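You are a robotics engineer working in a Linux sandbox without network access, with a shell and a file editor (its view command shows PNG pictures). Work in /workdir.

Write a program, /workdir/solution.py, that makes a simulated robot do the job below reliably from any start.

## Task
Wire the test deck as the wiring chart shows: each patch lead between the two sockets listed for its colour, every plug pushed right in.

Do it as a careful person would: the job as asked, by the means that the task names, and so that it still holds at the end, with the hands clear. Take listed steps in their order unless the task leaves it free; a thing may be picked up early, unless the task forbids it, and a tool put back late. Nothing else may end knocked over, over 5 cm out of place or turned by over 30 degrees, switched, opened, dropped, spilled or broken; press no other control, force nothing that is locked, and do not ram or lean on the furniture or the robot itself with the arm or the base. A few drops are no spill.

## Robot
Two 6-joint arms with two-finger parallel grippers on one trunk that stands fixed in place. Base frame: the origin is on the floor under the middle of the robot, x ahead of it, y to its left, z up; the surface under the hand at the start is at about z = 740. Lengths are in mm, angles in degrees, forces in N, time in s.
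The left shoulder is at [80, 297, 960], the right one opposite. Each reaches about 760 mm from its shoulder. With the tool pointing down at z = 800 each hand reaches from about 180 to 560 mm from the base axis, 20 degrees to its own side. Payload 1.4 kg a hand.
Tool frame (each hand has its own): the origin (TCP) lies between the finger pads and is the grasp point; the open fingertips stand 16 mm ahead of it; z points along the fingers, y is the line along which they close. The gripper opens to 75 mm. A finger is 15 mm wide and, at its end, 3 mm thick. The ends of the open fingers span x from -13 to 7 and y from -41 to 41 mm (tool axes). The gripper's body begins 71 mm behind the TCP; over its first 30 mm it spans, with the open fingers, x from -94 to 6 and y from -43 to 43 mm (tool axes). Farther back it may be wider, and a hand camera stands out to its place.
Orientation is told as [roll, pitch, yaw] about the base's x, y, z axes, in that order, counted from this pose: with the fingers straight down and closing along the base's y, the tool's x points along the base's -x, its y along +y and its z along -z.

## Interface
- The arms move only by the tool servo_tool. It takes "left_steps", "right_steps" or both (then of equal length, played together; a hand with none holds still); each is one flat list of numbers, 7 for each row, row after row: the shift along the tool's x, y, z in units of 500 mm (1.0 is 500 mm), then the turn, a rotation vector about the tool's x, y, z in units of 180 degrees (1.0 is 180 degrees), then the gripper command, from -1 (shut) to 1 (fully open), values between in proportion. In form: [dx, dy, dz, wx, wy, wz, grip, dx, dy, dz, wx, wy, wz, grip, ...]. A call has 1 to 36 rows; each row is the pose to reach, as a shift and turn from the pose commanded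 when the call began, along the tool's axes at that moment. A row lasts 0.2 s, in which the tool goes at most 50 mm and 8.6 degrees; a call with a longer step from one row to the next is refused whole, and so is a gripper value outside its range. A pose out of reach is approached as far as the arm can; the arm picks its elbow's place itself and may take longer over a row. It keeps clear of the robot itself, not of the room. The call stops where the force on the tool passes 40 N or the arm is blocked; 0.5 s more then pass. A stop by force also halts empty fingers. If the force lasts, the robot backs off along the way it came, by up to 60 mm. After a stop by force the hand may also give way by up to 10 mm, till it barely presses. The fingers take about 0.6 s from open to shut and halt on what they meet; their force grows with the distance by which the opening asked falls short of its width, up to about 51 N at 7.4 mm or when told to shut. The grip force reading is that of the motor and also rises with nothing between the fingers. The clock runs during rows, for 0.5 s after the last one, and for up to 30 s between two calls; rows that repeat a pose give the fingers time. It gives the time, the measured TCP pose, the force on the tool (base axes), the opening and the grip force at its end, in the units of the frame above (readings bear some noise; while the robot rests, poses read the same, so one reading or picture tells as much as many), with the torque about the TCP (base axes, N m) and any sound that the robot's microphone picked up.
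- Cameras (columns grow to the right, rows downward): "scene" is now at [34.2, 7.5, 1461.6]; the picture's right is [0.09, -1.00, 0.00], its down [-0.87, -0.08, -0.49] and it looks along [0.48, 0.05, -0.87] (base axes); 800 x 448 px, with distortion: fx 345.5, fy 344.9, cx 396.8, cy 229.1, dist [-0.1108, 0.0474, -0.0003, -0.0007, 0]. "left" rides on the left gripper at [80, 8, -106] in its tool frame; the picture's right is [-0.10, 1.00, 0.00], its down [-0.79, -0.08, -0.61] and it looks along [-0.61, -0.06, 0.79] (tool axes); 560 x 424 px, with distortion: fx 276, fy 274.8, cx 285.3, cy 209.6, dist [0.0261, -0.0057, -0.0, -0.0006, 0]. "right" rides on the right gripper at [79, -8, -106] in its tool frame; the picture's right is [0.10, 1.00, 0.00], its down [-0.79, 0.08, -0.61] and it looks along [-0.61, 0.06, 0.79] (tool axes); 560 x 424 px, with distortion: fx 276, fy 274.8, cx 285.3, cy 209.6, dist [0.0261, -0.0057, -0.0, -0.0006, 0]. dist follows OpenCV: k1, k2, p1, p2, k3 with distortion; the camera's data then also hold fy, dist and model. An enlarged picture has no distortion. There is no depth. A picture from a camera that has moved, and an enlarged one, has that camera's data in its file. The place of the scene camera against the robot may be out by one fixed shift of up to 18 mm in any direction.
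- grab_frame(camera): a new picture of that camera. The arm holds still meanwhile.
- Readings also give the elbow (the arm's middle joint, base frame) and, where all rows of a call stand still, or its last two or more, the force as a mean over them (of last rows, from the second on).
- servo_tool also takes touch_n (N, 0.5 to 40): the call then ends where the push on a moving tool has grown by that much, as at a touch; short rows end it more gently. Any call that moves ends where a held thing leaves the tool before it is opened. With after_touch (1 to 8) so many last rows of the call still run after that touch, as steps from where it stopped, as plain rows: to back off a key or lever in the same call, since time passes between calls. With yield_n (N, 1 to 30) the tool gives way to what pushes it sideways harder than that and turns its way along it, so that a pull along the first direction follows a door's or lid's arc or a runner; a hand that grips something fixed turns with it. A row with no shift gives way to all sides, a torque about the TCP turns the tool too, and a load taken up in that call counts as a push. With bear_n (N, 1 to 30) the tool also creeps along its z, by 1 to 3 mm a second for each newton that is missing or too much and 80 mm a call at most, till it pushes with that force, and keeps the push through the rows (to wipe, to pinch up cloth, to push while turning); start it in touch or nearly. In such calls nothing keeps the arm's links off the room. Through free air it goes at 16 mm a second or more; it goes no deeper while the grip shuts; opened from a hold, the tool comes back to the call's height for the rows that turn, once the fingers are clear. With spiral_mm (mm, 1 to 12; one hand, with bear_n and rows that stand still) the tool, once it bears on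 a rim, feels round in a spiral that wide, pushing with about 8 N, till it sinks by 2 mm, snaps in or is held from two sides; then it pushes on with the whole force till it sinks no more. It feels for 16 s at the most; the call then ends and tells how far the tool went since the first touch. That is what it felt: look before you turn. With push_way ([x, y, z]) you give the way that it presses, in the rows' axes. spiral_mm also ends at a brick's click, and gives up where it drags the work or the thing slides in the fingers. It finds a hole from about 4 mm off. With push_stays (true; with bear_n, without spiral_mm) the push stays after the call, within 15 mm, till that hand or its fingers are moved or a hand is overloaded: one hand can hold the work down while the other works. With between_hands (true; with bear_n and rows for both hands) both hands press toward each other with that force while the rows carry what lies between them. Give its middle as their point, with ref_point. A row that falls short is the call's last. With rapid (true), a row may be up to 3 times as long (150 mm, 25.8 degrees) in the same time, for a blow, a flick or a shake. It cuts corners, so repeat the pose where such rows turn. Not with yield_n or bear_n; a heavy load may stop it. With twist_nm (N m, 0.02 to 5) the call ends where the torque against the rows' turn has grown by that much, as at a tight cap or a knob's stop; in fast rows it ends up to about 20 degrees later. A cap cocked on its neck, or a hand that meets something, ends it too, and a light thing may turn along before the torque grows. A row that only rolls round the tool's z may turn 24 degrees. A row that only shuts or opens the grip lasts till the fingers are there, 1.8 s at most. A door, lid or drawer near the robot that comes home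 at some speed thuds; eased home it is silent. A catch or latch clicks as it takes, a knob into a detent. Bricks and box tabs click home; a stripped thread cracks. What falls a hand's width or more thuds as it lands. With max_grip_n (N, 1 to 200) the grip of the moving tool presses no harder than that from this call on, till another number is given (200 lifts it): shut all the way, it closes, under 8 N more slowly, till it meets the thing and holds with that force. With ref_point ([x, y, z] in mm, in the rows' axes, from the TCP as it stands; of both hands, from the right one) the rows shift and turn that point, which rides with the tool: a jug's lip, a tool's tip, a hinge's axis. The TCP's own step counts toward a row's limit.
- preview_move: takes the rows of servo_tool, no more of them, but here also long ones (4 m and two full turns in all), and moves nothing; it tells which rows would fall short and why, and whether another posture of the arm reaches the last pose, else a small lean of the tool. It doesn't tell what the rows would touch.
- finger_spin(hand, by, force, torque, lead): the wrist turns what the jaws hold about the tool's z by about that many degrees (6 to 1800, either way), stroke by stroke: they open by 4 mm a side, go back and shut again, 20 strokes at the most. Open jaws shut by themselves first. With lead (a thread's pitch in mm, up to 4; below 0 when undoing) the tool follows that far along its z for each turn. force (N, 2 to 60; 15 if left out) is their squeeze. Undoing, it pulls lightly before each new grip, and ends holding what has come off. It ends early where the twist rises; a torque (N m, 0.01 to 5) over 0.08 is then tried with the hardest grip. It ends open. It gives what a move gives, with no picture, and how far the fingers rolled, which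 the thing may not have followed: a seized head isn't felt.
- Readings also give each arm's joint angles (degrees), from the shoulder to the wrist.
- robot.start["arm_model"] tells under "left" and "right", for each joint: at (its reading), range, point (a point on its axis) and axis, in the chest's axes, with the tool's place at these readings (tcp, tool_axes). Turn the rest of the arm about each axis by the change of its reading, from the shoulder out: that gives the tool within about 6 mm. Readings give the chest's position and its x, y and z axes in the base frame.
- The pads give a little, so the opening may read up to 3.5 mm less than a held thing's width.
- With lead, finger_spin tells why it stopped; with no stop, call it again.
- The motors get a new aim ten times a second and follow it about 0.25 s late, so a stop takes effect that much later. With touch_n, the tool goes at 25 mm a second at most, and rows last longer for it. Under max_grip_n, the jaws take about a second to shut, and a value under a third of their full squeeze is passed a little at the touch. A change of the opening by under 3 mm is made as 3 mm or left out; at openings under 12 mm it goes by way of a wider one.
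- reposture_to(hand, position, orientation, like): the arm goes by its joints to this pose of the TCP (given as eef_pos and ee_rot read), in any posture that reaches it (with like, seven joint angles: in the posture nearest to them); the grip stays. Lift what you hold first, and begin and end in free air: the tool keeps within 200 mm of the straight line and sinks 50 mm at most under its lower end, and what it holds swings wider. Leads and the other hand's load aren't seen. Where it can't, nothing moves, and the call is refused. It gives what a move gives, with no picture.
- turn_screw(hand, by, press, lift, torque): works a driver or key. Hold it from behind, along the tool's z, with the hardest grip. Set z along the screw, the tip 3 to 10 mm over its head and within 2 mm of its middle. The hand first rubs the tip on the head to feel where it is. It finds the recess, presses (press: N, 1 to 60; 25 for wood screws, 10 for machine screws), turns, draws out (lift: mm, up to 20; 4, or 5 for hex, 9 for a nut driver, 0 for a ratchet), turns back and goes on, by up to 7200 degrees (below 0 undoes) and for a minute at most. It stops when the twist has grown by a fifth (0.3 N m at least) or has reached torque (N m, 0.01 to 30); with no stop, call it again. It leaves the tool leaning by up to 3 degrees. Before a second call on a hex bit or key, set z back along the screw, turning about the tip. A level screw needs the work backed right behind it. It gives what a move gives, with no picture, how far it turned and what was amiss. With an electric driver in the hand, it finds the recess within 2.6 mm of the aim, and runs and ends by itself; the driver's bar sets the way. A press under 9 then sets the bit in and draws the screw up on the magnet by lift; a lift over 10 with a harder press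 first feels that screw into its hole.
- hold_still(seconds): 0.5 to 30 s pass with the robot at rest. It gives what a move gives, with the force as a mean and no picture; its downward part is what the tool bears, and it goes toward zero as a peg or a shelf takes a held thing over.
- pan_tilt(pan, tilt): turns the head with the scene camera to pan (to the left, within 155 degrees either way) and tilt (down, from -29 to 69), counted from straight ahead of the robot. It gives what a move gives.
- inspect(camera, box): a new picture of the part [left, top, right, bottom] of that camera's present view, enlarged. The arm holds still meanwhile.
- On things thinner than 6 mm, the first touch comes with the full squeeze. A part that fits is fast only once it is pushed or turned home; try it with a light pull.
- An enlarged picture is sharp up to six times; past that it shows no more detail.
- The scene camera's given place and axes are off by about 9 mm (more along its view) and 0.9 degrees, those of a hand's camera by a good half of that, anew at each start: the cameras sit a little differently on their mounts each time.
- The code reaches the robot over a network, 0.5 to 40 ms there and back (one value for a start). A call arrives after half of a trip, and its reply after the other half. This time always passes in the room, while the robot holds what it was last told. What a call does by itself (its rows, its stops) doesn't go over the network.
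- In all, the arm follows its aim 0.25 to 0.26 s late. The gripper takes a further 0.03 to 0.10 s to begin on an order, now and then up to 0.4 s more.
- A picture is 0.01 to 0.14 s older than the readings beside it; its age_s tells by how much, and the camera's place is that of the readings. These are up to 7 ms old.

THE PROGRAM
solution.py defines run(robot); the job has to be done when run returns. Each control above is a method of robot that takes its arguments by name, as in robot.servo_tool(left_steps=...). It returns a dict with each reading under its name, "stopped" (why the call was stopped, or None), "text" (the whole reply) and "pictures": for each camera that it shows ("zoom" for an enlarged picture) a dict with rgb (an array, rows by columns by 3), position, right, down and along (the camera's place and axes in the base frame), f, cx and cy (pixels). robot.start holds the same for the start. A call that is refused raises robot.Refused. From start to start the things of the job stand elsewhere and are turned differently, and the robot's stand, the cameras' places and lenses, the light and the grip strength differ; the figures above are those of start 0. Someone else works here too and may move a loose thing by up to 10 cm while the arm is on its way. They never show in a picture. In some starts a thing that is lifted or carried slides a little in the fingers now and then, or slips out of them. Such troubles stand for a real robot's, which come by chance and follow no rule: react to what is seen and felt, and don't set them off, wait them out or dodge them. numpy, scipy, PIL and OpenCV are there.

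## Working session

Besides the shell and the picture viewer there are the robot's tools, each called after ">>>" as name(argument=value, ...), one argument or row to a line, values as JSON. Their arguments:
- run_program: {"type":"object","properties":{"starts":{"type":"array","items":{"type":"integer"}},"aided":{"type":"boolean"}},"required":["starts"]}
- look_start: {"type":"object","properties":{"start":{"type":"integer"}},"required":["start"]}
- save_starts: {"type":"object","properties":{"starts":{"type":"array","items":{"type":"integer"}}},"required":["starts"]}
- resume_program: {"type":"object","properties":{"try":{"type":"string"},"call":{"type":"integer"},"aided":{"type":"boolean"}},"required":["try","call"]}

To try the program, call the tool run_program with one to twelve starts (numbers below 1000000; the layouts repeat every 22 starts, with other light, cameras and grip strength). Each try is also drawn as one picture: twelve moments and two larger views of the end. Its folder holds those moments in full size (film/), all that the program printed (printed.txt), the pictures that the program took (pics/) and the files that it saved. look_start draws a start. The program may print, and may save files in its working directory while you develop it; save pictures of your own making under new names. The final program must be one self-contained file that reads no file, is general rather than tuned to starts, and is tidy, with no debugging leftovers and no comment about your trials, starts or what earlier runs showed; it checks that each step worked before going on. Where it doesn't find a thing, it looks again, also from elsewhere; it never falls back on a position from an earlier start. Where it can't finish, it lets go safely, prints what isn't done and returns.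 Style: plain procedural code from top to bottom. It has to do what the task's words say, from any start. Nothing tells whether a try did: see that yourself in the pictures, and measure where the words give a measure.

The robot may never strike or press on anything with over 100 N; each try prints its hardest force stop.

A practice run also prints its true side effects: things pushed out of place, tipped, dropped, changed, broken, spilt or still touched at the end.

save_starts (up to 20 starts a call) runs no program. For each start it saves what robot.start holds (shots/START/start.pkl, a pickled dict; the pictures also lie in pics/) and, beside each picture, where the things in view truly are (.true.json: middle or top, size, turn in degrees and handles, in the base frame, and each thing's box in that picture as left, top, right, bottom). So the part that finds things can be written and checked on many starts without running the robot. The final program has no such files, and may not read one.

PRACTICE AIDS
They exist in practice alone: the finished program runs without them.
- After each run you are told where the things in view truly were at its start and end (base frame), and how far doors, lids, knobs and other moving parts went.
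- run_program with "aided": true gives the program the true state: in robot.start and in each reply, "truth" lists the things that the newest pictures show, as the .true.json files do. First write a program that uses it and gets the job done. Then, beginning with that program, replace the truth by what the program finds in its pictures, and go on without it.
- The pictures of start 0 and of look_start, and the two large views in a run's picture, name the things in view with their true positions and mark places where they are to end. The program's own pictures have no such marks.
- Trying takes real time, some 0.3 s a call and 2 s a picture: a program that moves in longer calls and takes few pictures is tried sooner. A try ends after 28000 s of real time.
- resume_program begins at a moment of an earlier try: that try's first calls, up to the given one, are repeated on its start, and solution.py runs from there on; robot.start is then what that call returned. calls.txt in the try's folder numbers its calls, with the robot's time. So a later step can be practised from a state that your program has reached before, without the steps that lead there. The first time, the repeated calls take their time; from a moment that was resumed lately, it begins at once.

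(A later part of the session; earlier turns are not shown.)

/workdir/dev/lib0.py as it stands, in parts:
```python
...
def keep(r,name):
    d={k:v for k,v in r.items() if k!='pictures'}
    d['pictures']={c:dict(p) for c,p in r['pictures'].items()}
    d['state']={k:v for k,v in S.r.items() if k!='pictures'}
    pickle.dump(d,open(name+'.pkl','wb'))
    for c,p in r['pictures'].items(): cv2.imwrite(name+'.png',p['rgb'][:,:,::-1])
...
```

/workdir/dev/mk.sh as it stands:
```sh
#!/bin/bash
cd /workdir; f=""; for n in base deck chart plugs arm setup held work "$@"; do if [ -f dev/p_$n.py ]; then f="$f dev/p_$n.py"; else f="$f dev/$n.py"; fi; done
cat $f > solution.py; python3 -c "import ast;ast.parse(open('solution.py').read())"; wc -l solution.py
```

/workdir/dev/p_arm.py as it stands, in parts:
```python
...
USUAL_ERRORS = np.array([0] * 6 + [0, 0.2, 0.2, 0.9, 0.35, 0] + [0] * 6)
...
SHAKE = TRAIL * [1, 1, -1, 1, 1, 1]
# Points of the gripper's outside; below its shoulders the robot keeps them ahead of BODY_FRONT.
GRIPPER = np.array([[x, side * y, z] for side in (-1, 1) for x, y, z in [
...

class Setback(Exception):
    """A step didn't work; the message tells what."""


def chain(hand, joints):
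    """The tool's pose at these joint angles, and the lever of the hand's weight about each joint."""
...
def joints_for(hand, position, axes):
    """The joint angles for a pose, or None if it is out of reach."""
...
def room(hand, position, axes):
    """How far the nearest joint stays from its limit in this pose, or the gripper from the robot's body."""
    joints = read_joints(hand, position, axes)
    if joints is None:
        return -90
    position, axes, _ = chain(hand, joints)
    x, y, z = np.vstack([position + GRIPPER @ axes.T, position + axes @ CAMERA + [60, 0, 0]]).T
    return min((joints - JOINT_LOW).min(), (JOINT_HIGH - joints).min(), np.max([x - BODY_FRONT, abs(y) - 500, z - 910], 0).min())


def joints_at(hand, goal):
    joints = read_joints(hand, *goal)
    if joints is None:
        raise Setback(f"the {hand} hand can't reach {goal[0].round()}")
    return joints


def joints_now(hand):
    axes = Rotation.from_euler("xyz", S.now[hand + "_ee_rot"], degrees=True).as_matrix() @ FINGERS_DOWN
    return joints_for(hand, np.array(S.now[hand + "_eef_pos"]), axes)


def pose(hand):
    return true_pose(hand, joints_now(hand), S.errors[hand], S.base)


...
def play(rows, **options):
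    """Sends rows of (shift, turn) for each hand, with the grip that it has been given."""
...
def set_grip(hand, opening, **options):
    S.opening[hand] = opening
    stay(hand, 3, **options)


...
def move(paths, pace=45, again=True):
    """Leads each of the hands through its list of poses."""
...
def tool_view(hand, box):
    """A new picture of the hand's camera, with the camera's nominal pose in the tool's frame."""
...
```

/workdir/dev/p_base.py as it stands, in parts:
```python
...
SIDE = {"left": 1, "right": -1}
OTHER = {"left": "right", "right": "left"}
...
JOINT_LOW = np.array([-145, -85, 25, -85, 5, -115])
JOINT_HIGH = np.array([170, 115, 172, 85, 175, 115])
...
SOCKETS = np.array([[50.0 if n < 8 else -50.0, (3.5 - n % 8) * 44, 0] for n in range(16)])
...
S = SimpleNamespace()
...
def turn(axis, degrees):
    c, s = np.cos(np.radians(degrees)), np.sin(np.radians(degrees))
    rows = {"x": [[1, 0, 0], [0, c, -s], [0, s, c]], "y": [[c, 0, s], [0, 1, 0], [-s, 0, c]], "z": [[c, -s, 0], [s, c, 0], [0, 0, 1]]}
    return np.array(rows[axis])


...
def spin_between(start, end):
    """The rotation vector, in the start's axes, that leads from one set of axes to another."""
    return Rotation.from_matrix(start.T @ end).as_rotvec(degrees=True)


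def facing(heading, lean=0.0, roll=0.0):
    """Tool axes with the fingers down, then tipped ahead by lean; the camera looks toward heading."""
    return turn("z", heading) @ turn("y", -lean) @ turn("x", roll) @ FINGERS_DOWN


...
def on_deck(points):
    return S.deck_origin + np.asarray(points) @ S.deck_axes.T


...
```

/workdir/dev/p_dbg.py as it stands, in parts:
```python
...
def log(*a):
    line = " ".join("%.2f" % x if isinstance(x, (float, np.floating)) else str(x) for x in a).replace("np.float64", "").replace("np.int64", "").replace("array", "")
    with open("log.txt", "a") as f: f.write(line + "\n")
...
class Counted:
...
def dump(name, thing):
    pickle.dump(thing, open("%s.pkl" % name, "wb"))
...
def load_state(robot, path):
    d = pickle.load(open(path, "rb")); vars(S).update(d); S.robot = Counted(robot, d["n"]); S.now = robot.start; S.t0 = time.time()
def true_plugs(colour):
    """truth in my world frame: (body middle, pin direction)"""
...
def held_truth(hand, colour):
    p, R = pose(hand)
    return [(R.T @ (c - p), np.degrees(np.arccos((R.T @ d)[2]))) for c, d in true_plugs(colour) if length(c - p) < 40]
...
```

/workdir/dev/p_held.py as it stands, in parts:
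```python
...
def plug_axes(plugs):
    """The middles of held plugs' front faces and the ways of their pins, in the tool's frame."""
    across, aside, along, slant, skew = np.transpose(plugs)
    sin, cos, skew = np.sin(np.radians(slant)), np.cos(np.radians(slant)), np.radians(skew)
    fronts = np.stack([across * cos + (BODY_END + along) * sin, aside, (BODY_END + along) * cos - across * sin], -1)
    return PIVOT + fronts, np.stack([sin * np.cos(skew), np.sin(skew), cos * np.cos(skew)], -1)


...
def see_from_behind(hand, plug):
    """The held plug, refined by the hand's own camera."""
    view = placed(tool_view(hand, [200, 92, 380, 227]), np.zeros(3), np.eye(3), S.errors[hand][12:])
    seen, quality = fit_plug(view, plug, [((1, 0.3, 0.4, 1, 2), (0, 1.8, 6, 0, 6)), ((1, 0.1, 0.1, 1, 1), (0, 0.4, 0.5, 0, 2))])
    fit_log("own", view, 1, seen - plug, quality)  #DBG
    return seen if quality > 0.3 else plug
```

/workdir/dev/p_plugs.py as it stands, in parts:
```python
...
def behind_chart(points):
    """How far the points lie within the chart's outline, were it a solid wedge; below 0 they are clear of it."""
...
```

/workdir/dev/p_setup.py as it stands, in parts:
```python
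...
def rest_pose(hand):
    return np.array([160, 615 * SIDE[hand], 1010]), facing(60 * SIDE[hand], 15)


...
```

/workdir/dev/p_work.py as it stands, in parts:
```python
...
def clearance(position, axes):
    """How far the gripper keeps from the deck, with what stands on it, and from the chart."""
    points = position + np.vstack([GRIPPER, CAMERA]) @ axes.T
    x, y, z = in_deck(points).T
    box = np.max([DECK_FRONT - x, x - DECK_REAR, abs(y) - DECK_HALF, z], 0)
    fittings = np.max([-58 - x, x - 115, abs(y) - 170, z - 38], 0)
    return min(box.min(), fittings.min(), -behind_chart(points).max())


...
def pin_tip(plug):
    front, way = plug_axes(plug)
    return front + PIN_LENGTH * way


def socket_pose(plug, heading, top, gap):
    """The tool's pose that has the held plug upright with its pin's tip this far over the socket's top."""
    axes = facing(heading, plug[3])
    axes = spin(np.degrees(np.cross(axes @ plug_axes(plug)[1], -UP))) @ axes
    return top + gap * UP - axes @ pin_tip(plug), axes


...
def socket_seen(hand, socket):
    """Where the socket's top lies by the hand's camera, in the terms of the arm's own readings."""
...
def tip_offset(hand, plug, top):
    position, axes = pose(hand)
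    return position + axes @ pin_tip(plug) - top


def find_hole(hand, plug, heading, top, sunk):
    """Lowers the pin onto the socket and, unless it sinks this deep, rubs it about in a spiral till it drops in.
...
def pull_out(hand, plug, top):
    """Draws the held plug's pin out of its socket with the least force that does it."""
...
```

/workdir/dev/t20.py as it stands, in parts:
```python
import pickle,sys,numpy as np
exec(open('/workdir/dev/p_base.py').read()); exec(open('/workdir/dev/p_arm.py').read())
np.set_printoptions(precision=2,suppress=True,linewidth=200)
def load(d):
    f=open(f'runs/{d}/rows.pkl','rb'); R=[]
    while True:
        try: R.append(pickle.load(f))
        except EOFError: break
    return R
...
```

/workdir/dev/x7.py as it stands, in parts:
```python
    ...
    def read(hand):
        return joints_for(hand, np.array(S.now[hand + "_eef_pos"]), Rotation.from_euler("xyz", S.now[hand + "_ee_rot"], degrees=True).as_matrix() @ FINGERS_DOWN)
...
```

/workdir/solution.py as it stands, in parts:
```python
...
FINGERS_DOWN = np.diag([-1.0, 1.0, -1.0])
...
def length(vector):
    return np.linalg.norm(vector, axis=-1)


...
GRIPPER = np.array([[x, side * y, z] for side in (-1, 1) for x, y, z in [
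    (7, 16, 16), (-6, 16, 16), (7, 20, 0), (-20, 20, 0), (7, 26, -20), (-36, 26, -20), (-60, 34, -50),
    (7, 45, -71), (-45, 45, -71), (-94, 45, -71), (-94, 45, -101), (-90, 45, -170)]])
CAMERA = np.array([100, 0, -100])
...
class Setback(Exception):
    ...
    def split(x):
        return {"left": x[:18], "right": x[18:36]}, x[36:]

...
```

View /workdir/dev/v.png

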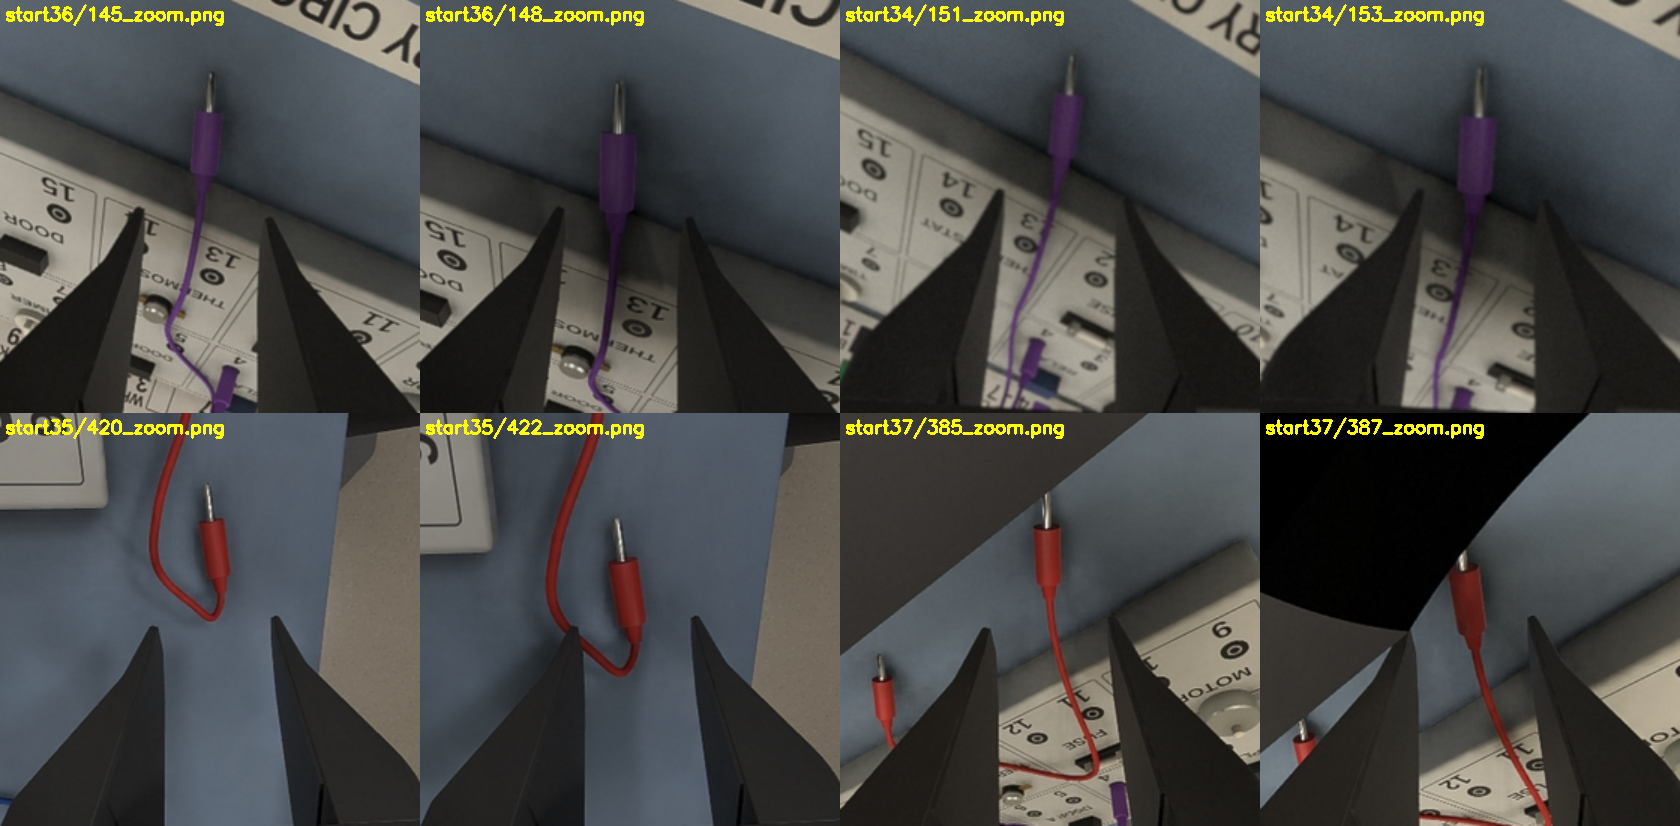

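```bash
cd /workdir && grep -l preview dev/*.py; cat $(grep -l preview dev/x*.py | tail -1); ls runs | tr '\n' ' '
```

```text
dev/x6.py
dev/x9.py


def run(robot):
    S.robot, S.now, S.t0 = Counted(robot), robot.start, time.time()
    S.errors, S.base = {hand: USUAL_ERRORS * 0 for hand in SIDE}, np.zeros(4)
    S.opening, S.lag = dict.fromkeys(SIDE, 24), dict.fromkeys(SIDE, np.zeros(6))
    move({"left": [(np.array([330, 300, 900.]), facing(0))], "right": [rest_pose("right")]})
    p0, a0, _ = chain("left", joints_now("left") + S.lag["left"])
    out = []
    for z in (756, 830, 900):
        for y in (-150, -50, 50, 150, 250, 350, 450):
            for heading, lean, roll in ((-90, 0, 0), (-90, 0, 15), (-120, 0, 0), (-60, 0, 0), (-150, 0, 0), (0, 0, 0), (60, 0, 0)):
                axes = facing(heading, lean, roll)
                xs = [x for x in range(340, 119, -10) if joints_for("left", np.array([x, y, z]), axes) is not None and
                      min((joints_for("left", np.array([x, y, z]), axes) - JOINT_LOW).min(), (JOINT_HIGH - joints_for("left", np.array([x, y, z]), axes)).min()) > 0]
                if not xs or (z > 756 and heading != -90) or (z > 756 and roll): continue
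                rows = [v for x in xs for v in (*(a0.T @ (np.array([x, y, z]) - p0)) / 500, *spin_between(a0, axes) / 180, -0.36)]
                try:
                    t = robot.preview_move(left_steps=[float(v) for v in rows])["text"]
                except robot.Refused as e:
                    t = "REF " + str(e)
                out.append((y, z, heading, lean, roll, xs, t))
    dump("keep", out)
002_start1 004_start4 005_start4 006_start4 007_start4 008_start4 009_start4 010_start4 011_start4 012_start22 012_start23 012_start24 012_start25 013_start26 013_start27 013_start28 013_start29 014_start26 014_start27 014_start28 014_start29 015_start26 015_start27 015_start28 015_start29 016_start27 017_start26 017_start27 017_start28 017_start29 018_start26 018_start27 018_start28 018_start29 019_start27 020_start26 020_start27 020_start29 021_start30 021_start31 021_start32 021_start33 022_start34 022_start35 022_start36 022_start37 022_start38 022_start39 023_start34 023_start36 023_start38 024_start36 024_start38 025_start34 025_start35 025_start36 025_start37 025_start38 025_start39 026_start37 027_start34 027_start35 027_start36 027_start37 027_start38 027_start39 
```

```bash
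cd /workdir && cat > dev/x10.py <<'EOF'


def run(robot):
    S.robot, S.now, S.t0 = Counted(robot), robot.start, time.time()
    S.errors, S.base = {hand: USUAL_ERRORS * 0 for hand in SIDE}, np.zeros(4)
    S.opening, S.lag = dict.fromkeys(SIDE, 24), dict.fromkeys(SIDE, np.zeros(6))
    rng = np.random.default_rng(0)
    out = []
    for hand, count in (("left", 420), ("right", 140)):
        move({hand: [(np.array([330, 300 * SIDE[hand], 900.]), facing(0))], OTHER[hand]: [rest_pose(OTHER[hand])]})
        p0, a0, _ = chain(hand, joints_now(hand) + S.lag[hand])
        n = 0
        while n < count:
            y, z = rng.uniform(-150, 450) * SIDE[hand], rng.choice([750, 760, 770, 785, 820, 880])
            heading, lean, roll = rng.uniform(-130, 130), rng.choice([-24, -12, 0, 0, 12, 12, 24, 36]), rng.choice([-15, 0, 0, 15])
            axes = facing(heading, lean, roll)
            xs = []
            for x in range(340, 139, -6):
                j = joints_for(hand, np.array([x, y, z]), axes)
                if j is not None and min((j - JOINT_LOW).min(), (JOINT_HIGH - j).min()) > 0: xs.append(x)
                elif xs: break
            if len(xs) < 5 or xs[-1] > 260: continue
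            n += 1
            rows = [v for x in xs for v in (*(a0.T @ (np.array([x, y, z]) - p0)) / 500, *spin_between(a0, axes) / 180, -0.36)]
            try:
                t = robot.preview_move(**{hand + "_steps": [float(v) for v in rows]})["text"]
            except robot.Refused as e:
                t = "REF " + str(e)
            out.append((hand, y, z, heading, lean, roll, xs, t))
    dump("keep", out)
EOF
dev/mk.sh dbg x10
```

```text
1414 solution.py
```

>>> run_program(
  starts=[37],
  aided=true,
)

```text
start 37: the program ran to its end; ended at 15 s after 562 calls; force stops 0; side effects: none; picture: runs/028_start37/film.png
truly, at the start (base frame, mm): blue patch lead middle [334.0, 343.0, 743.0]; blue banana plug middle [240.0, 375.0, 746.0], turned -94.0 degrees; blue banana plug middle [236.0, 324.0, 746.0], turned -94.0 degrees; red patch lead middle [350.0, 216.0, 743.0]; red banana plug middle [264.0, 265.0, 746.0], turned -104.0 degrees; red banana plug middle [251.0, 215.0, 746.0], turned -104.0 degrees; white patch lead middle [430.0, -316.0, 742.0]; white banana plug middle [360.0, -310.0, 746.0], turned -81.0 degrees; white banana plug middle [368.0, -361.0, 746.0], turned -81.0 degrees; yellow patch lead middle [375.0, -444.0, 743.0]; yellow banana plug middle [286.0, -399.0, 746.0], turned -102.0 degrees; yellow banana plug middle [275.0, -449.0, 746.0], turned -102.0 degrees; purple patch lead middle [678.0, 280.0, 743.0]; purple banana plug middle [607.0, 349.0, 746.0], turned -119.0 degrees; purple banana plug middle [581.0, 304.0, 746.0], turned -119.0 degrees; black patch lead middle [570.0, 185.0, 743.0]
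truly, at the end (base frame, mm): blue patch lead middle [334.0, 343.0, 743.0]; blue banana plug middle [240.0, 375.0, 746.0], turned -94.0 degrees; blue banana plug middle [236.0, 324.0, 746.0], turned -94.0 degrees; red patch lead middle [350.0, 216.0, 743.0]; red banana plug middle [264.0, 265.0, 746.0], turned -104.0 degrees; red banana plug middle [251.0, 215.0, 746.0], turned -104.0 degrees; white patch lead middle [430.0, -316.0, 742.0]; white banana plug middle [360.0, -310.0, 746.0], turned -81.0 degrees; white banana plug middle [368.0, -361.0, 746.0], turned -81.0 degrees; yellow patch lead middle [375.0, -444.0, 743.0]; yellow banana plug middle [286.0, -399.0, 746.0], turned -102.0 degrees; yellow banana plug middle [275.0, -449.0, 746.0], turned -102.0 degrees; purple patch lead middle [678.0, 280.0, 743.0]; purple banana plug middle [607.0, 349.0, 746.0], turned -119.0 degrees; purple banana plug middle [581.0, 304.0, 746.0], turned -119.0 degrees; black patch lead middle [570.0, 185.0, 743.0]
```

```bash
cd /workdir && cat > dev/t26.py <<'EOF'
import pickle,re,sys
exec(open('solution.py').read().split('import pickle, time')[0])
np.set_printoptions(precision=0,suppress=True,linewidth=200)
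out=pickle.load(open('runs/028_start37/keep.pkl','rb'))
print(out[1][-1][:700])
D=[]
for hand,y,z,h,l,r,xs,t in out:
    rows=[(int(a),why) for a,why in re.findall(r'row (\d+): ([^;)]*)',t)]
    body=[a for a,w in rows if 'body' in w]
    if rows and not body: continue
    D.append((hand,y,z,h,l,r,xs[min(body)-1]+3 if body else None,xs[-1],min(body) if body else 0))
pickle.dump(D,open('dev/keep.pkl','wb'))
print(len(D),sum(d[6] is not None for d in D), {w for o in out for a,w in re.findall(r'row (\d+): ([^;)]*)',o[-1])})
rows=[]
for hand,y,z,h,l,r,x,xl,k in D:
    if x is None: continue
    A=facing(h,l,r); p=np.array([x,y,z]); g=p+GRIPPER@A.T; c=p+A@CAMERA
    rows.append((g[:,0].min(),hand[0],round(y*SIDE[hand]),z,round(h*SIDE[hand]),l,r*SIDE[hand],x,g[g[:,0].argmin()]*[1,SIDE[hand],1],c*[1,SIDE[hand],1],k))
rows.sort(key=lambda r:-r[0])
print(np.percentile([r[0] for r in rows],[0,10,25,50,75,90,100]))
for r in rows[:45:2]: print('%.0f'%r[0],*r[1:])
EOF
python3 dev/t26.py
```

```text
left hand would fall short: row 22, 23, 24, 25, 26, 27, 28, 29, 30 (row 22: the arm would meet the robot's body; short by 9.0 mm and 0.0 degrees; no clear posture reaches the last pose from here)
560 492 {"the arm would meet the robot's body"}
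[ 58. 128. 148. 156. 175. 231. 269.]
269 l 355 785 -4 24 0 307 [269. 312. 847.] [175. 363. 836.] 7
267 l 374 770 -6 24 0 307 [267. 333. 832.] [176. 387. 821.] 7
264 r 414 750 11 24 0 307 [264. 451. 812.] [177. 389. 801.] 7
264 l -130 750 7 36 -15 313 [ 264. -161.  811.] [ 173. -122.  769.] 6
262 l 384 770 -5 24 0 301 [262. 342. 832.] [170. 396. 821.] 8
257 l 319 750 -6 12 -15 283 [257. 296. 827.] [169. 358. 824.] 11
255 r -130 820 -16 36 0 313 [ 255. -160.  873.] [179. -91. 842.] 6
253 l 12 750 20 36 0 313 [253.  37. 803.] [182. -37. 772.] 6
252 r 190 770 -24 36 15 313 [252. 149. 812.] [176. 221. 789.] 6
251 l 202 760 14 24 15 295 [251. 217. 830.] [175. 145. 808.] 9
250 l -97 820 -27 36 15 313 [ 250. -134.  862.] [179. -57. 839.] 6
249 l 227 820 -16 36 0 307 [249. 197. 873.] [172. 265. 842.] 7
246 l 102 770 -22 36 0 307 [246.  78. 823.] [177. 154. 792.] 7
244 l 44 750 -4 0 -15 253 [244.  20. 830.] [155.  77. 847.] 16
243 l 107 760 18 12 0 277 [243. 144. 828.] [164.  72. 837.] 12
242 r -125 785 31 24 0 295 [ 242. -104.  847.] [ 182. -192.  836.] 9
241 l 19 760 18 12 15 271 [241.  35. 837.] [167. -42. 834.] 13
238 r 431 770 15 12 0 271 [238. 469. 838.] [156. 400. 847.] 13
238 l 195 760 -28 12 15 283 [238. 148. 814.] [166. 226. 834.] 11
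237 l 42 750 26 36 15 295 [237.  42. 811.] [182. -41. 769.] 9
236 l 191 750 29 12 0 277 [236. 220. 818.] [174. 133. 827.] 12
235 l 106 750 32 24 0 289 [235. 126. 812.] [177.  36. 801.] 10
233 l 259 760 -2 0 -15 241 [233. 234. 840.] [142. 288. 857.] 18
```

```bash
cd /workdir && cat > dev/t27.py <<'EOF'
import pickle,re,sys
exec(open('solution.py').read().split('import pickle, time')[0])
np.set_printoptions(precision=1,suppress=True,linewidth=200)
D=[d for d in pickle.load(open('dev/keep.pkl','rb')) if d[6] is not None and d[8]>1]
A=np.array([facing(d[3],d[4],d[5]) for d in D]); P=np.array([[d[6],d[1],d[2]] for d in D],float); sd=np.array([SIDE[d[0]] for d in D])
def sdf(p,X,Z):
    q=np.stack([p[...,0]-X,p[...,2]-Z],-1)
    return length(np.maximum(q,0))+np.minimum(q.max(-1),0)
def model(c):
    X,Z=c[:2]; out=[]
    for k in range(2,len(c),4):
        x,y,z,r=c[k:k+4]
        for s in ((-1,1) if k>2 else (1,)):
            pt=np.stack([np.full(len(D),x),y*s*sd,np.full(len(D),z)],1)
            out.append(sdf(P+np.einsum('nij,nj->ni',A,pt),X,Z)-r)
    return np.array(out)
c0=np.array([150,850, 100,8,-110,25, 0,35,-75,5, -85,35,-80,5, 0,12,14,3.])
c1=c0.copy()
f=least_squares(lambda c:np.append(model(c).min(0),(c-c0)/15),c0,loss='soft_l1',f_scale=3); print(f.x[:2],'\n',f.x[2:].reshape(-1,4)); m=model(f.x); e=m.min(0)
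print(np.percentile(e,[0,2,10,50,90,98,100]),np.bincount(m.argmin(0)))
for i in np.argsort(-abs(e))[:12]: print(D[i],round(e[i]),m[:,i].argmin())
for h,p,e in (('right',[246.8,-177.9,775.1],[4.6,-12.7,-55.1]),):
    a=Rotation.from_euler('xyz',e,degrees=True).as_matrix()@FINGERS_DOWN; print(p+a@(f.x[2:5]*[1,-1,1]))
EOF
python3 dev/t27.py
```

```text
[186.8 905.7] 
 [[  88.8    9.6 -130.1  -14.4]
 [   7.6   45.   -70.2  -31.6]
 [ -84.7   30.5  -71.1  -14.1]
 [  -9.1    8.   -25.9   -1.6]]
[-57.  -21.5  -6.2   0.1   5.   21.   69.6] [141  61  21  70  28 103  67]
('left', 330.5502219651654, np.int64(880), -4.872270890430173, np.int64(24), np.int64(15), 265, 142, 14) 70 0
('left', 273.664933388089, np.int64(880), -15.574239485307771, np.int64(12), np.int64(15), 247, 142, 17) 62 5
('left', 441.4617811178515, np.int64(760), 89.18382579339755, np.int64(0), np.int64(0), 145, 142, 34) -57 4
('right', -448.10349356621, np.int64(750), 58.479405648109434, np.int64(24), np.int64(-15), 217, 196, 22) -46 0
('left', 277.25596618237125, np.int64(820), 10.875250825118314, np.int64(0), np.int64(0), 223, 142, 21) 45 6
('left', 446.4160627259905, np.int64(770), -3.7608639173071765, np.int64(24), np.int64(-15), 199, 142, 25) -45 0
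('left', 414.0256518897402, np.int64(770), -14.656563566085524, np.int64(24), np.int64(-15), 199, 142, 25) -45 0
('left', 286.4712124907885, np.int64(820), -2.042176568494824, np.int64(0), np.int64(-15), 217, 142, 22) 41 5
('left', 419.0121016408357, np.int64(770), -48.827960765590916, np.int64(24), np.int64(15), 223, 154, 21) -40 0
('left', 289.7316461152291, np.int64(820), -9.654369626389354, np.int64(12), np.int64(0), 229, 142, 20) 37 0
('left', 394.6921852928573, np.int64(785), 125.11802382480712, np.int64(-24), np.int64(15), 211, 142, 23) -33 4
('left', 233.2309314970937, np.int64(820), -14.665624901889473, np.int64(0), np.int64(0), 211, 142, 23) 33 5
[164.6 -95.  881.3]
```

```bash
cd /workdir && ls runs/027_start37/film | tr '\n' ' '; python3 - <<'EOF'
import cv2,glob,numpy as np
fs=sorted(glob.glob('runs/027_start37/film/*'))
ims=[cv2.imread(f) for f in (fs[3],fs[-1])]+[cv2.imread('runs/027_start37/pics/385_zoom.png'),cv2.imread('runs/027_start37/pics/387_zoom.png')]
print([i.shape for i in ims])
ims=[cv2.resize(i,(800,560)) for i in ims]
cv2.imwrite('dev/v.png',np.vstack([np.hstack(ims[:2]),np.hstack(ims[2:])]))
EOF
```

```text
00_0s.png 01_21s.png 02_52s.png 03_81s.png 04_109s.png 05_140s.png 06_188s.png 07_238s.png 08_305s.png 09_381s.png 10_499s.png 11_610s.png [(400, 640, 3), (400, 640, 3), (420, 560, 3), (420, 560, 3)]
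```

View /workdir/dev/v.png

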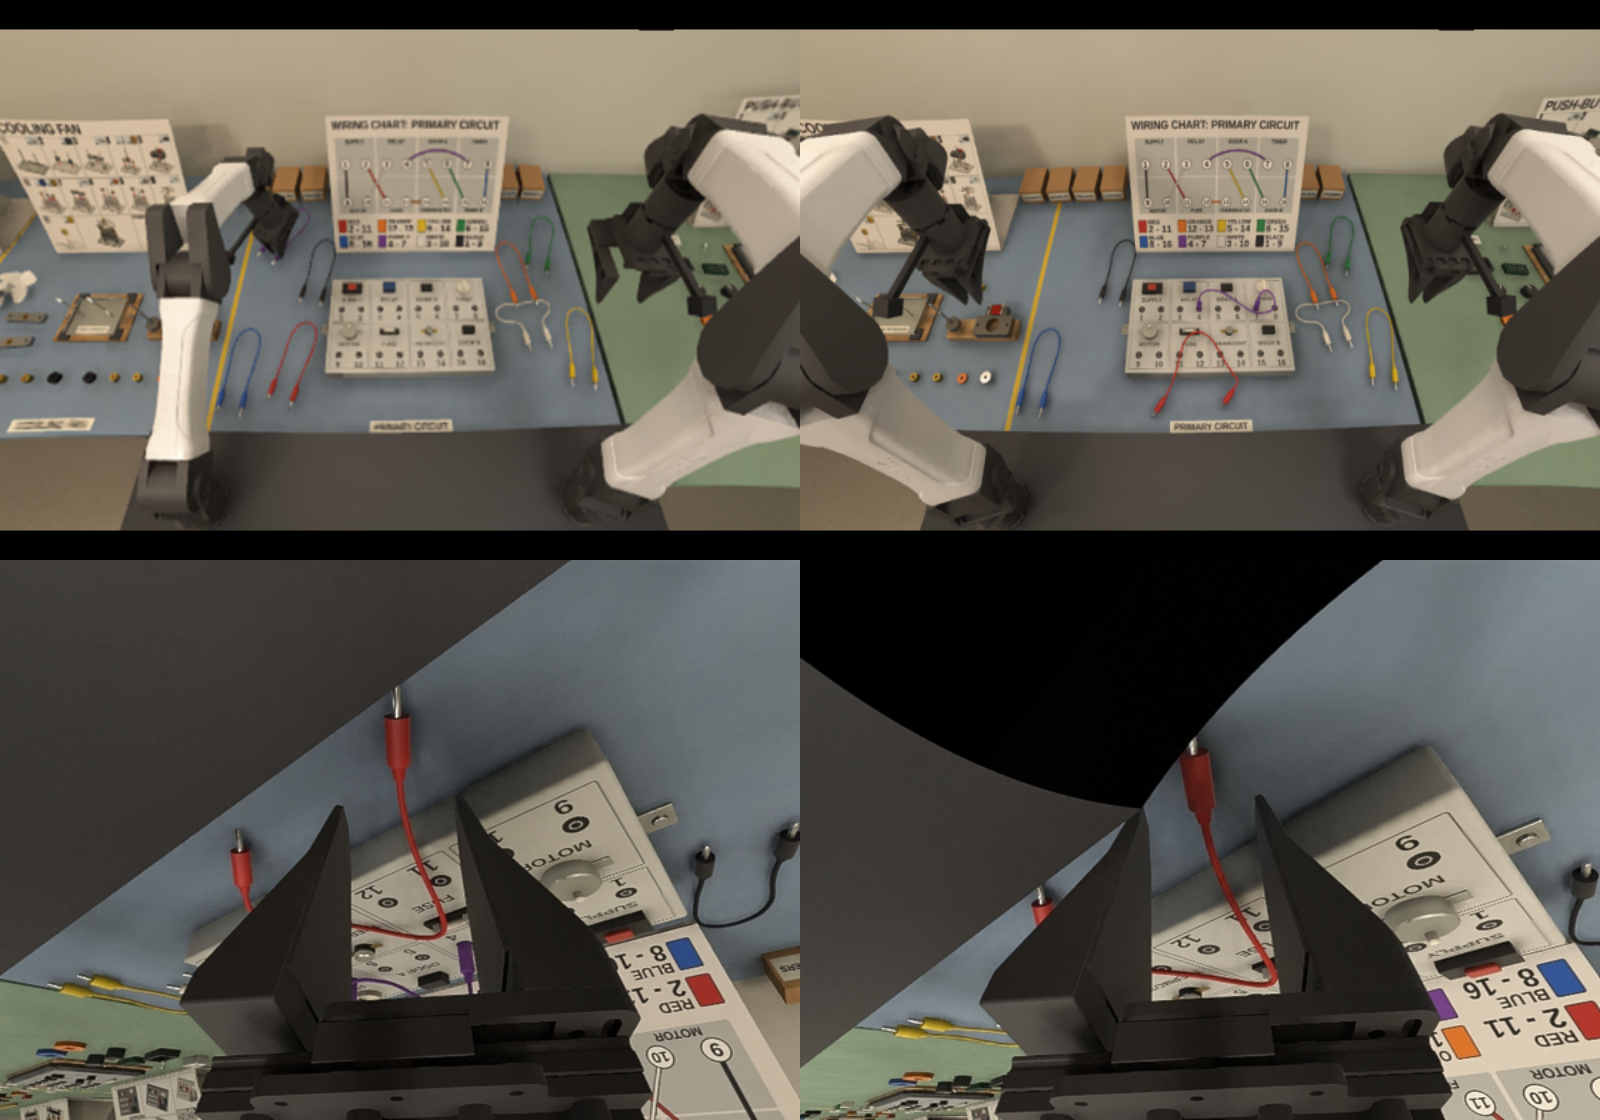

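```bash
cd /workdir && cat > dev/t27.py <<'EOF'
import pickle,re,sys
exec(open('solution.py').read().split('import pickle, time')[0])
np.set_printoptions(precision=1,suppress=True,linewidth=200)
D=[d for d in pickle.load(open('dev/keep.pkl','rb')) if d[8]!=1]
im=np.full((900,1500,3),255,np.uint8)
def pt(a,b,c,panel):
    if panel==0: cv2.circle(im,(int((a-40)*3.5),int((1020-b)*3)),3,c,-1)
    else: cv2.circle(im,(750+int((a-40)*3.5),int((520-b)*1.2)),3,c,-1)
for d in D:
    s=SIDE[d[0]]; A=facing(*d[3:6]); p=np.array([d[6] or d[7],d[1],d[2]],float)
    g=(p+GRIPPER@A.T); c=p+A@[80,8*s,-106]
    if d[6] is None: col=(0,200,0)
    elif g[:,0].min()<166: col=(200,200,200)
    else: col=(0,0,255) if abs(c[1])<230 else (255,0,0) if abs(c[1])<380 else (255,0,255)
    pt(c[0],c[2],col,0); pt(c[0],c[1]*s,col,1)
for x in range(50,251,25):
    for o in (0,750): cv2.line(im,(o+int((x-40)*3.5),0),(o+int((x-40)*3.5),900),(220,220,220)); cv2.putText(im,str(x),(o+int((x-40)*3.5),15),0,.5,0)
for z in range(725,1020,25): cv2.line(im,(0,(1020-z)*3),(740,(1020-z)*3),(220,220,220)); cv2.putText(im,str(z),(0,(1020-z)*3),0,.5,0)
for y in range(-200,520,100): cv2.putText(im,str(y),(750,int((520-y)*1.2)),0,.5,0)
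cv2.imwrite('dev/v.png',im)
EOF
python3 dev/t27.py
```

```text
(no output)
```

View /workdir/dev/v.png

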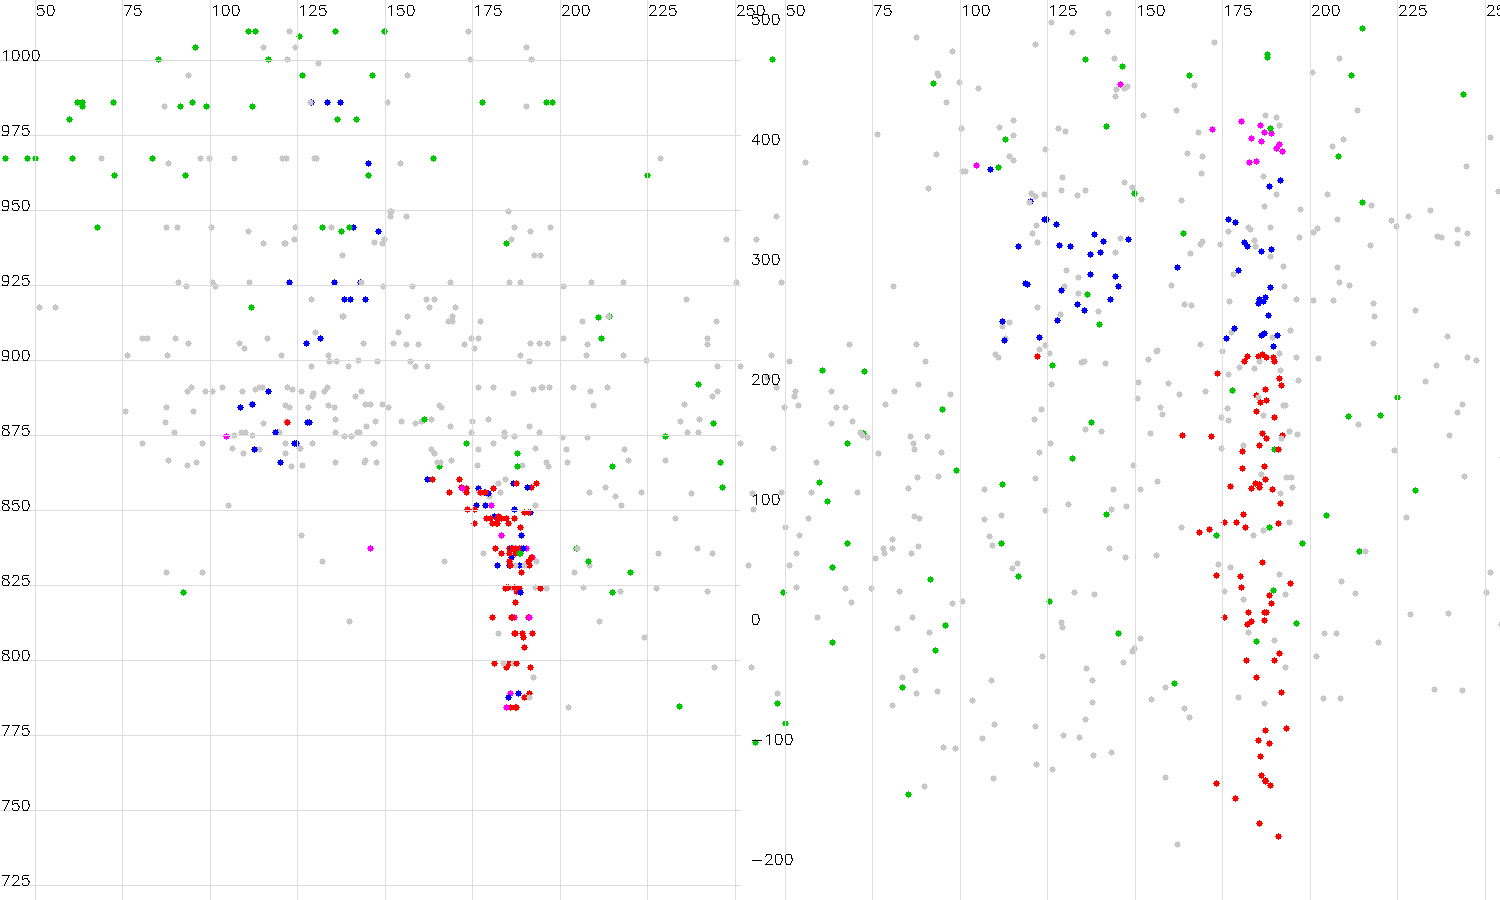

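```bash
cd /workdir && cat > dev/t27.py <<'EOF'
import pickle,re,sys
exec(open('solution.py').read().split('import pickle, time')[0])
np.set_printoptions(precision=1,suppress=True,linewidth=200)
ALL=[d for d in pickle.load(open('dev/keep.pkl','rb')) if d[8]!=1]
def model(c,D):
    A=np.array([facing(d[3],d[4],d[5]) for d in D]); P=np.array([[d[6] or d[7],d[1],d[2]] for d in D],float); sd=np.array([SIDE[d[0]] for d in D])
    X,Z,Y,R,r,cx,cy,cz=c
    cam=np.stack([np.full(len(D),cx),cy*sd,np.full(len(D),cz)],1)
    pts=np.concatenate([P[:,None]+np.einsum('nij,kj->nki',A,GRIPPER),(P+np.einsum('nij,nj->ni',A,cam))[:,None]],1)
    x,y,z=np.moveaxis(pts,-1,0)
    q=np.stack([x-X,abs(y)-Y,z-Z],-1)
    box=length(np.maximum(q,0))+np.minimum(q.max(-1),0)
    col=np.hypot(x-60,abs(y)-300)-R
    rad=np.array([0]*len(GRIPPER)+[r])
    return np.stack([(box-rad)[:,:-1].min(1),(box-rad)[:,-1],(col-rad)[:,:-1].min(1),(col-rad)[:,-1]])
D=[d for d in ALL if d[6]]
c0=np.array([160,830,400,55,30,80,8,-106.])
f=least_squares(lambda c:np.append(model(c,D).min(0),(c-c0)/15),c0,loss='soft_l1',f_scale=3); print(f.x)
for c in (f.x,[163,835,410,62,28,80,8,-106],[163,835,410,62,30,80,0,-106]):
    m=model(c,D); e=m.min(0)
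    print(np.percentile(e,[0,2,10,50,90,98,100]),np.bincount(m.argmin(0)),[np.percentile(e[m.argmin(0)==k],[5,50,95]) for k in range(4)])
    print('free',np.sort(model(c,[d for d in ALL if not d[6]]).min(0))[:8])
for i in np.argsort(-e)[:10]: print([round(float(v)) for v in D[i][1:7]],round(e[i]),m[:,i].argmin())
EOF
python3 dev/t27.py
```

```text
[ 157.4  869.   435.8   53.1   19.1   84.2    8.7 -128.4]
[-20.6 -11.7  -6.3   0.2   6.   11.5  14.9] [336 120   3  32] [array([-8.8,  0.1,  8.4]), array([-6.5,  0.1,  6.5]), array([-12.4,   1.3,  10.2]), array([-15.5,  -0.2,  11.7])]
free [-9.8 -9.8 -9.6 -9.6 -9.4 -9.4 -9.  -8.6]
[-31.5 -20.  -11.4  -1.6  11.7  25.   33.2] [295 122  16  58] [array([-12.9,   2. ,  20.2]), array([-8.9, -3.5,  9. ]), array([-11.4,   1.1,   5.7]), array([-25.7,  -8.7,   4.6])]
free [-9.3 -8.9 -5.2 -2.5 -2.2 -2.2 -2.1 -1.6]
[-34.3 -21.4 -13.8  -1.6  11.3  25.   33.2] [281 135  16  59] [array([-12.9,   2. ,  21.7]), array([-14.4,  -3.8,   6.8]), array([-11.4,   1.1,   5.7]), array([-29.2, -11.7,   6.2])]
free [-16.5 -11.6  -8.9  -5.2  -4.1  -2.4  -2.2  -2.1]
[126, 820, 130, 0, -15, 259] 33 0
[431, 880, 95, -24, -15, 157] 29 3
[-102, 880, 106, -12, 0, 169] 28 0
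[-19, 880, 73, -24, 0, 175] 28 0
[77, 880, 118, 12, 0, 175] 28 0
[-38, 880, 43, 12, 0, 175] 28 0
[-28, 880, -10, 12, 0, 169] 28 0
[275, 820, 111, -12, 0, 235] 26 0
[-96, 880, 9, 0, -15, 169] 25 0
[-64, 880, 93, 36, -15, 175] 25 0
```

```bash
cd /workdir && cp dev/p_work.py dev/p_work_027.bak && cp dev/p_arm.py dev/p_arm_027.bak && python3 - <<'EOF'
s=open('dev/p_arm.py').read()
a=s.index("# Points of the gripper's outside"); b=s.index("class Setback")
s=s[:a]+'''# Points of the gripper's outside and, last, the middle of its camera; and how far the hand bulges around each.
HAND = np.array([[x, side * y, z] for side in (-1, 1) for x, y, z in [
    (7, 16, 16), (-6, 16, 16), (7, 20, 0), (-20, 20, 0), (7, 26, -20), (-36, 26, -20), (-60, 34, -50),
    (7, 45, -71), (-45, 45, -71), (-94, 45, -71), (-94, 45, -101), (-90, 45, -170)]] + [[84, 0, -128]])
BULGE = np.append(np.zeros(len(HAND) - 1), 21)
# The robot keeps its hands out of a box with this corner, and this far from the columns under its shoulders.
BODY_CORNER, COLUMN_RADIUS = np.array([163, 442, 874]), 60


'''+s[b:]
old=s[s.index("    x, y, z = np.vstack([position + GRIPPER"):s.index("def joints_at")]
s=s.replace(old,'''    points = abs(position + HAND @ axes.T)
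    body = np.minimum((points - BODY_CORNER).max(1), length(points[:, :2] - [60, 300]) - COLUMN_RADIUS) - BULGE
    return min((joints - JOINT_LOW).min(), (JOINT_HIGH - joints).min(), body.min())


''').replace("or the gripper from the robot's body","or the hand from the robot's body")
open('dev/p_arm.py','w').write(s)
s=open('dev/p_work.py').read()
s=s.replace("position + np.vstack([GRIPPER, CAMERA]) @ axes.T","position + HAND @ axes.T")
s=s.replace("return min(box.min(), fittings.min(), -behind_chart(points).max())","return (np.min([box, fittings, -behind_chart(points)], 0) - BULGE).min()")
s=s.replace("How far the gripper keeps","How far the hand keeps")
open('dev/p_work.py','w').write(s)
EOF
grep -n "GRIPPER\|CAMERA\|BODY_FRONT" dev/p_*.py; ls runs/027_start37/st_*; sed -n 250,258p runs/027_start37/calls.txt
cat > dev/x11.py <<'EOF'


def true_tilt(hand):
    tool_view(hand, [200, 92, 380, 227])
    p = pose(hand)[0]
    t = [t for t in S.truth if t["name"] == S.colour + " banana plug" and length(np.array(t["centre"]) - p) < 60]
    c = [(c, d) for c, d in true_plugs(S.colour) if length(c - p) < 60]
    return (np.degrees(c[0][1][:2]), round(t[0]["centre"][2], 1)) if c else None


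def run(robot):
    load_state(robot, glob.glob("/workdir/runs/027_start37/st_red_2*.pkl")[0])
    S.colour, hand, socket, S.robot.n = "red", "left", 10, 253
    S.opening = {"left": 0, "right": 24}
    S.lag = dict.fromkeys(SIDE, np.zeros(6))
    plug = np.array([-2.7, 0, 4.8, 12, 0])
    for method, heading in (("twist", 20), ("tilt", 20), ("shake", 20), ("regrip", 20), ("twist", -40), ("shake", -40)):
        top = on_deck(SOCKETS[socket])
        move({hand: [socket_pose(plug, heading, top, 22)]}, 20)
        top, plug = socket_seen(hand, socket), see_from_behind(hand, plug)
        log(method, heading, "plug", plug, "true tilt", true_tilt(hand), held_truth(hand, "red"))
        move({hand: [socket_pose(plug, heading, top, 7)]}, 15)
        find_hole(hand, plug, heading, top, -1.5)
        way = plug_axes(plug)[1]

        def report(tag):
            heard = S.now.get("heard")
            log("   ", tag, tip_offset(hand, plug, top), S.now[hand + "_contact_force"], S.now[hand + "_moment"], heard, S.now["stopped"], true_tilt(hand))
            return "snap" in (heard or "")

        def bear(force, spins, **more):
            play({hand: [(np.zeros(3), np.array(v, float)) for v in spins]}, bear_n=force, push_way=way.tolist(), **more)
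            return report("bear %d" % force)
        still = [np.zeros(3)] * 11
        done = bear(14, still) or bear(23, still)
        if not done and method == "twist":
            for _ in range(4):
                if bear(30, [a * way for a in (4, 8, 12, 6, 0, -6, -12, -6, 0, 0, 0)]): break
        if not done and method == "tilt":
            for _ in range(3):
                if bear(30, [3 * turn("z", a)[:, 0] for a in range(0, 721, 45)] + [np.zeros(3)] * 2, ref_point=(pin_tip(plug) - 6 * way).tolist()): break
        if not done and method == "shake":
            bear(26, still)
            for _ in range(3):
                p, a = pose(hand)
                rows = [(np.zeros(3), np.zeros(3))]
                j = joints_now(hand); o, st, _ = chain(hand, j)
                tr = [chain(hand, j + (-1) ** n * size * SHAKE) for n, size in enumerate([3] * 12 + [0, 0])]
                play({hand: [(st.T @ (q - o), spin_between(st, ax)) for q, ax, _ in tr]}, bear_n=30, push_way=way.tolist())
                if report("shake"): break
        if not done and method == "regrip":
            bear(2, still)
            set_grip(hand, 18); report("open"); set_grip(hand, 0, max_grip_n=200); report("shut")
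            bear(23, still) or bear(30, still)
        bear(2, still)
        pull_out(hand, plug, top)
import glob
EOF
dev/mk.sh dbg x11
```

```text
runs/027_start37/st_purple_154.pkl
runs/027_start37/st_purple_55.pkl
runs/027_start37/st_purple_86.pkl
runs/027_start37/st_red_217.pkl
runs/027_start37/st_red_333.pkl
runs/027_start37/st_red_351.pkl
250 407.2 s inspect
251 411.7 s servo_tool
252 414.5 s servo_tool
253 415.6 s servo_tool
254 415.6 s inspect
255 415.8 s inspect
256 417.1 s servo_tool
257 419.6 s servo_tool
258 422.9 s servo_tool
1443 solution.py
```

>>> resume_program(
  try="027_start37",
  call=253,
  aided=true,
)

```text
start 37: the program ran to its end; ended at 622 s after 141 calls; force stops 0; side effects: pc red lead b is still touched; pc red lead is still touched; picture: runs/029_start37/film.png
truly, at the start (base frame, mm): blue patch lead middle [334.0, 343.0, 743.0]; blue banana plug middle [240.0, 375.0, 746.0], turned -94.0 degrees; blue banana plug middle [236.0, 324.0, 746.0], turned -94.0 degrees; red patch lead middle [350.0, 216.0, 743.0]; red banana plug middle [264.0, 265.0, 746.0], turned -104.0 degrees; red banana plug middle [251.0, 215.0, 746.0], turned -104.0 degrees; white patch lead middle [430.0, -316.0, 742.0]; white banana plug middle [360.0, -310.0, 746.0], turned -81.0 degrees; white banana plug middle [368.0, -361.0, 746.0], turned -81.0 degrees; yellow patch lead middle [375.0, -444.0, 743.0]; yellow banana plug middle [286.0, -399.0, 746.0], turned -102.0 degrees; yellow banana plug middle [275.0, -449.0, 746.0], turned -102.0 degrees; purple patch lead middle [678.0, 280.0, 743.0]; purple banana plug middle [607.0, 349.0, 746.0], turned -119.0 degrees; purple banana plug middle [581.0, 304.0, 746.0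], turned -119.0 degrees; black patch lead middle [570.0, 185.0, 743.0]
truly, at the end (base frame, mm): blue patch lead middle [334.0, 343.0, 743.0]; blue banana plug middle [240.0, 375.0, 746.0], turned -94.0 degrees; blue banana plug middle [236.0, 324.0, 746.0], turned -94.0 degrees; red patch lead middle [347.0, 45.0, 813.0]; red banana plug middle [239.0, 89.0, 752.0], turned -140.0 degrees; red banana plug middle [322.0, 36.0, 840.0], turned -134.0 degrees; white patch lead middle [430.0, -316.0, 742.0]; white banana plug middle [360.0, -310.0, 746.0], turned -81.0 degrees; white banana plug middle [368.0, -361.0, 746.0], turned -81.0 degrees; yellow patch lead middle [375.0, -444.0, 743.0]; yellow banana plug middle [286.0, -399.0, 746.0], turned -102.0 degrees; yellow banana plug middle [275.0, -449.0, 746.0], turned -102.0 degrees; purple patch lead middle [426.0, -109.0, 806.0]; purple banana plug middle [425.0, -145.0, 781.0], turned -122.0 degrees; purple banana plug middle [425.0, -13.0, 781.0], turned 25.0 degrees; black patch lead middle [570.0, 185.0, 743.0]
```

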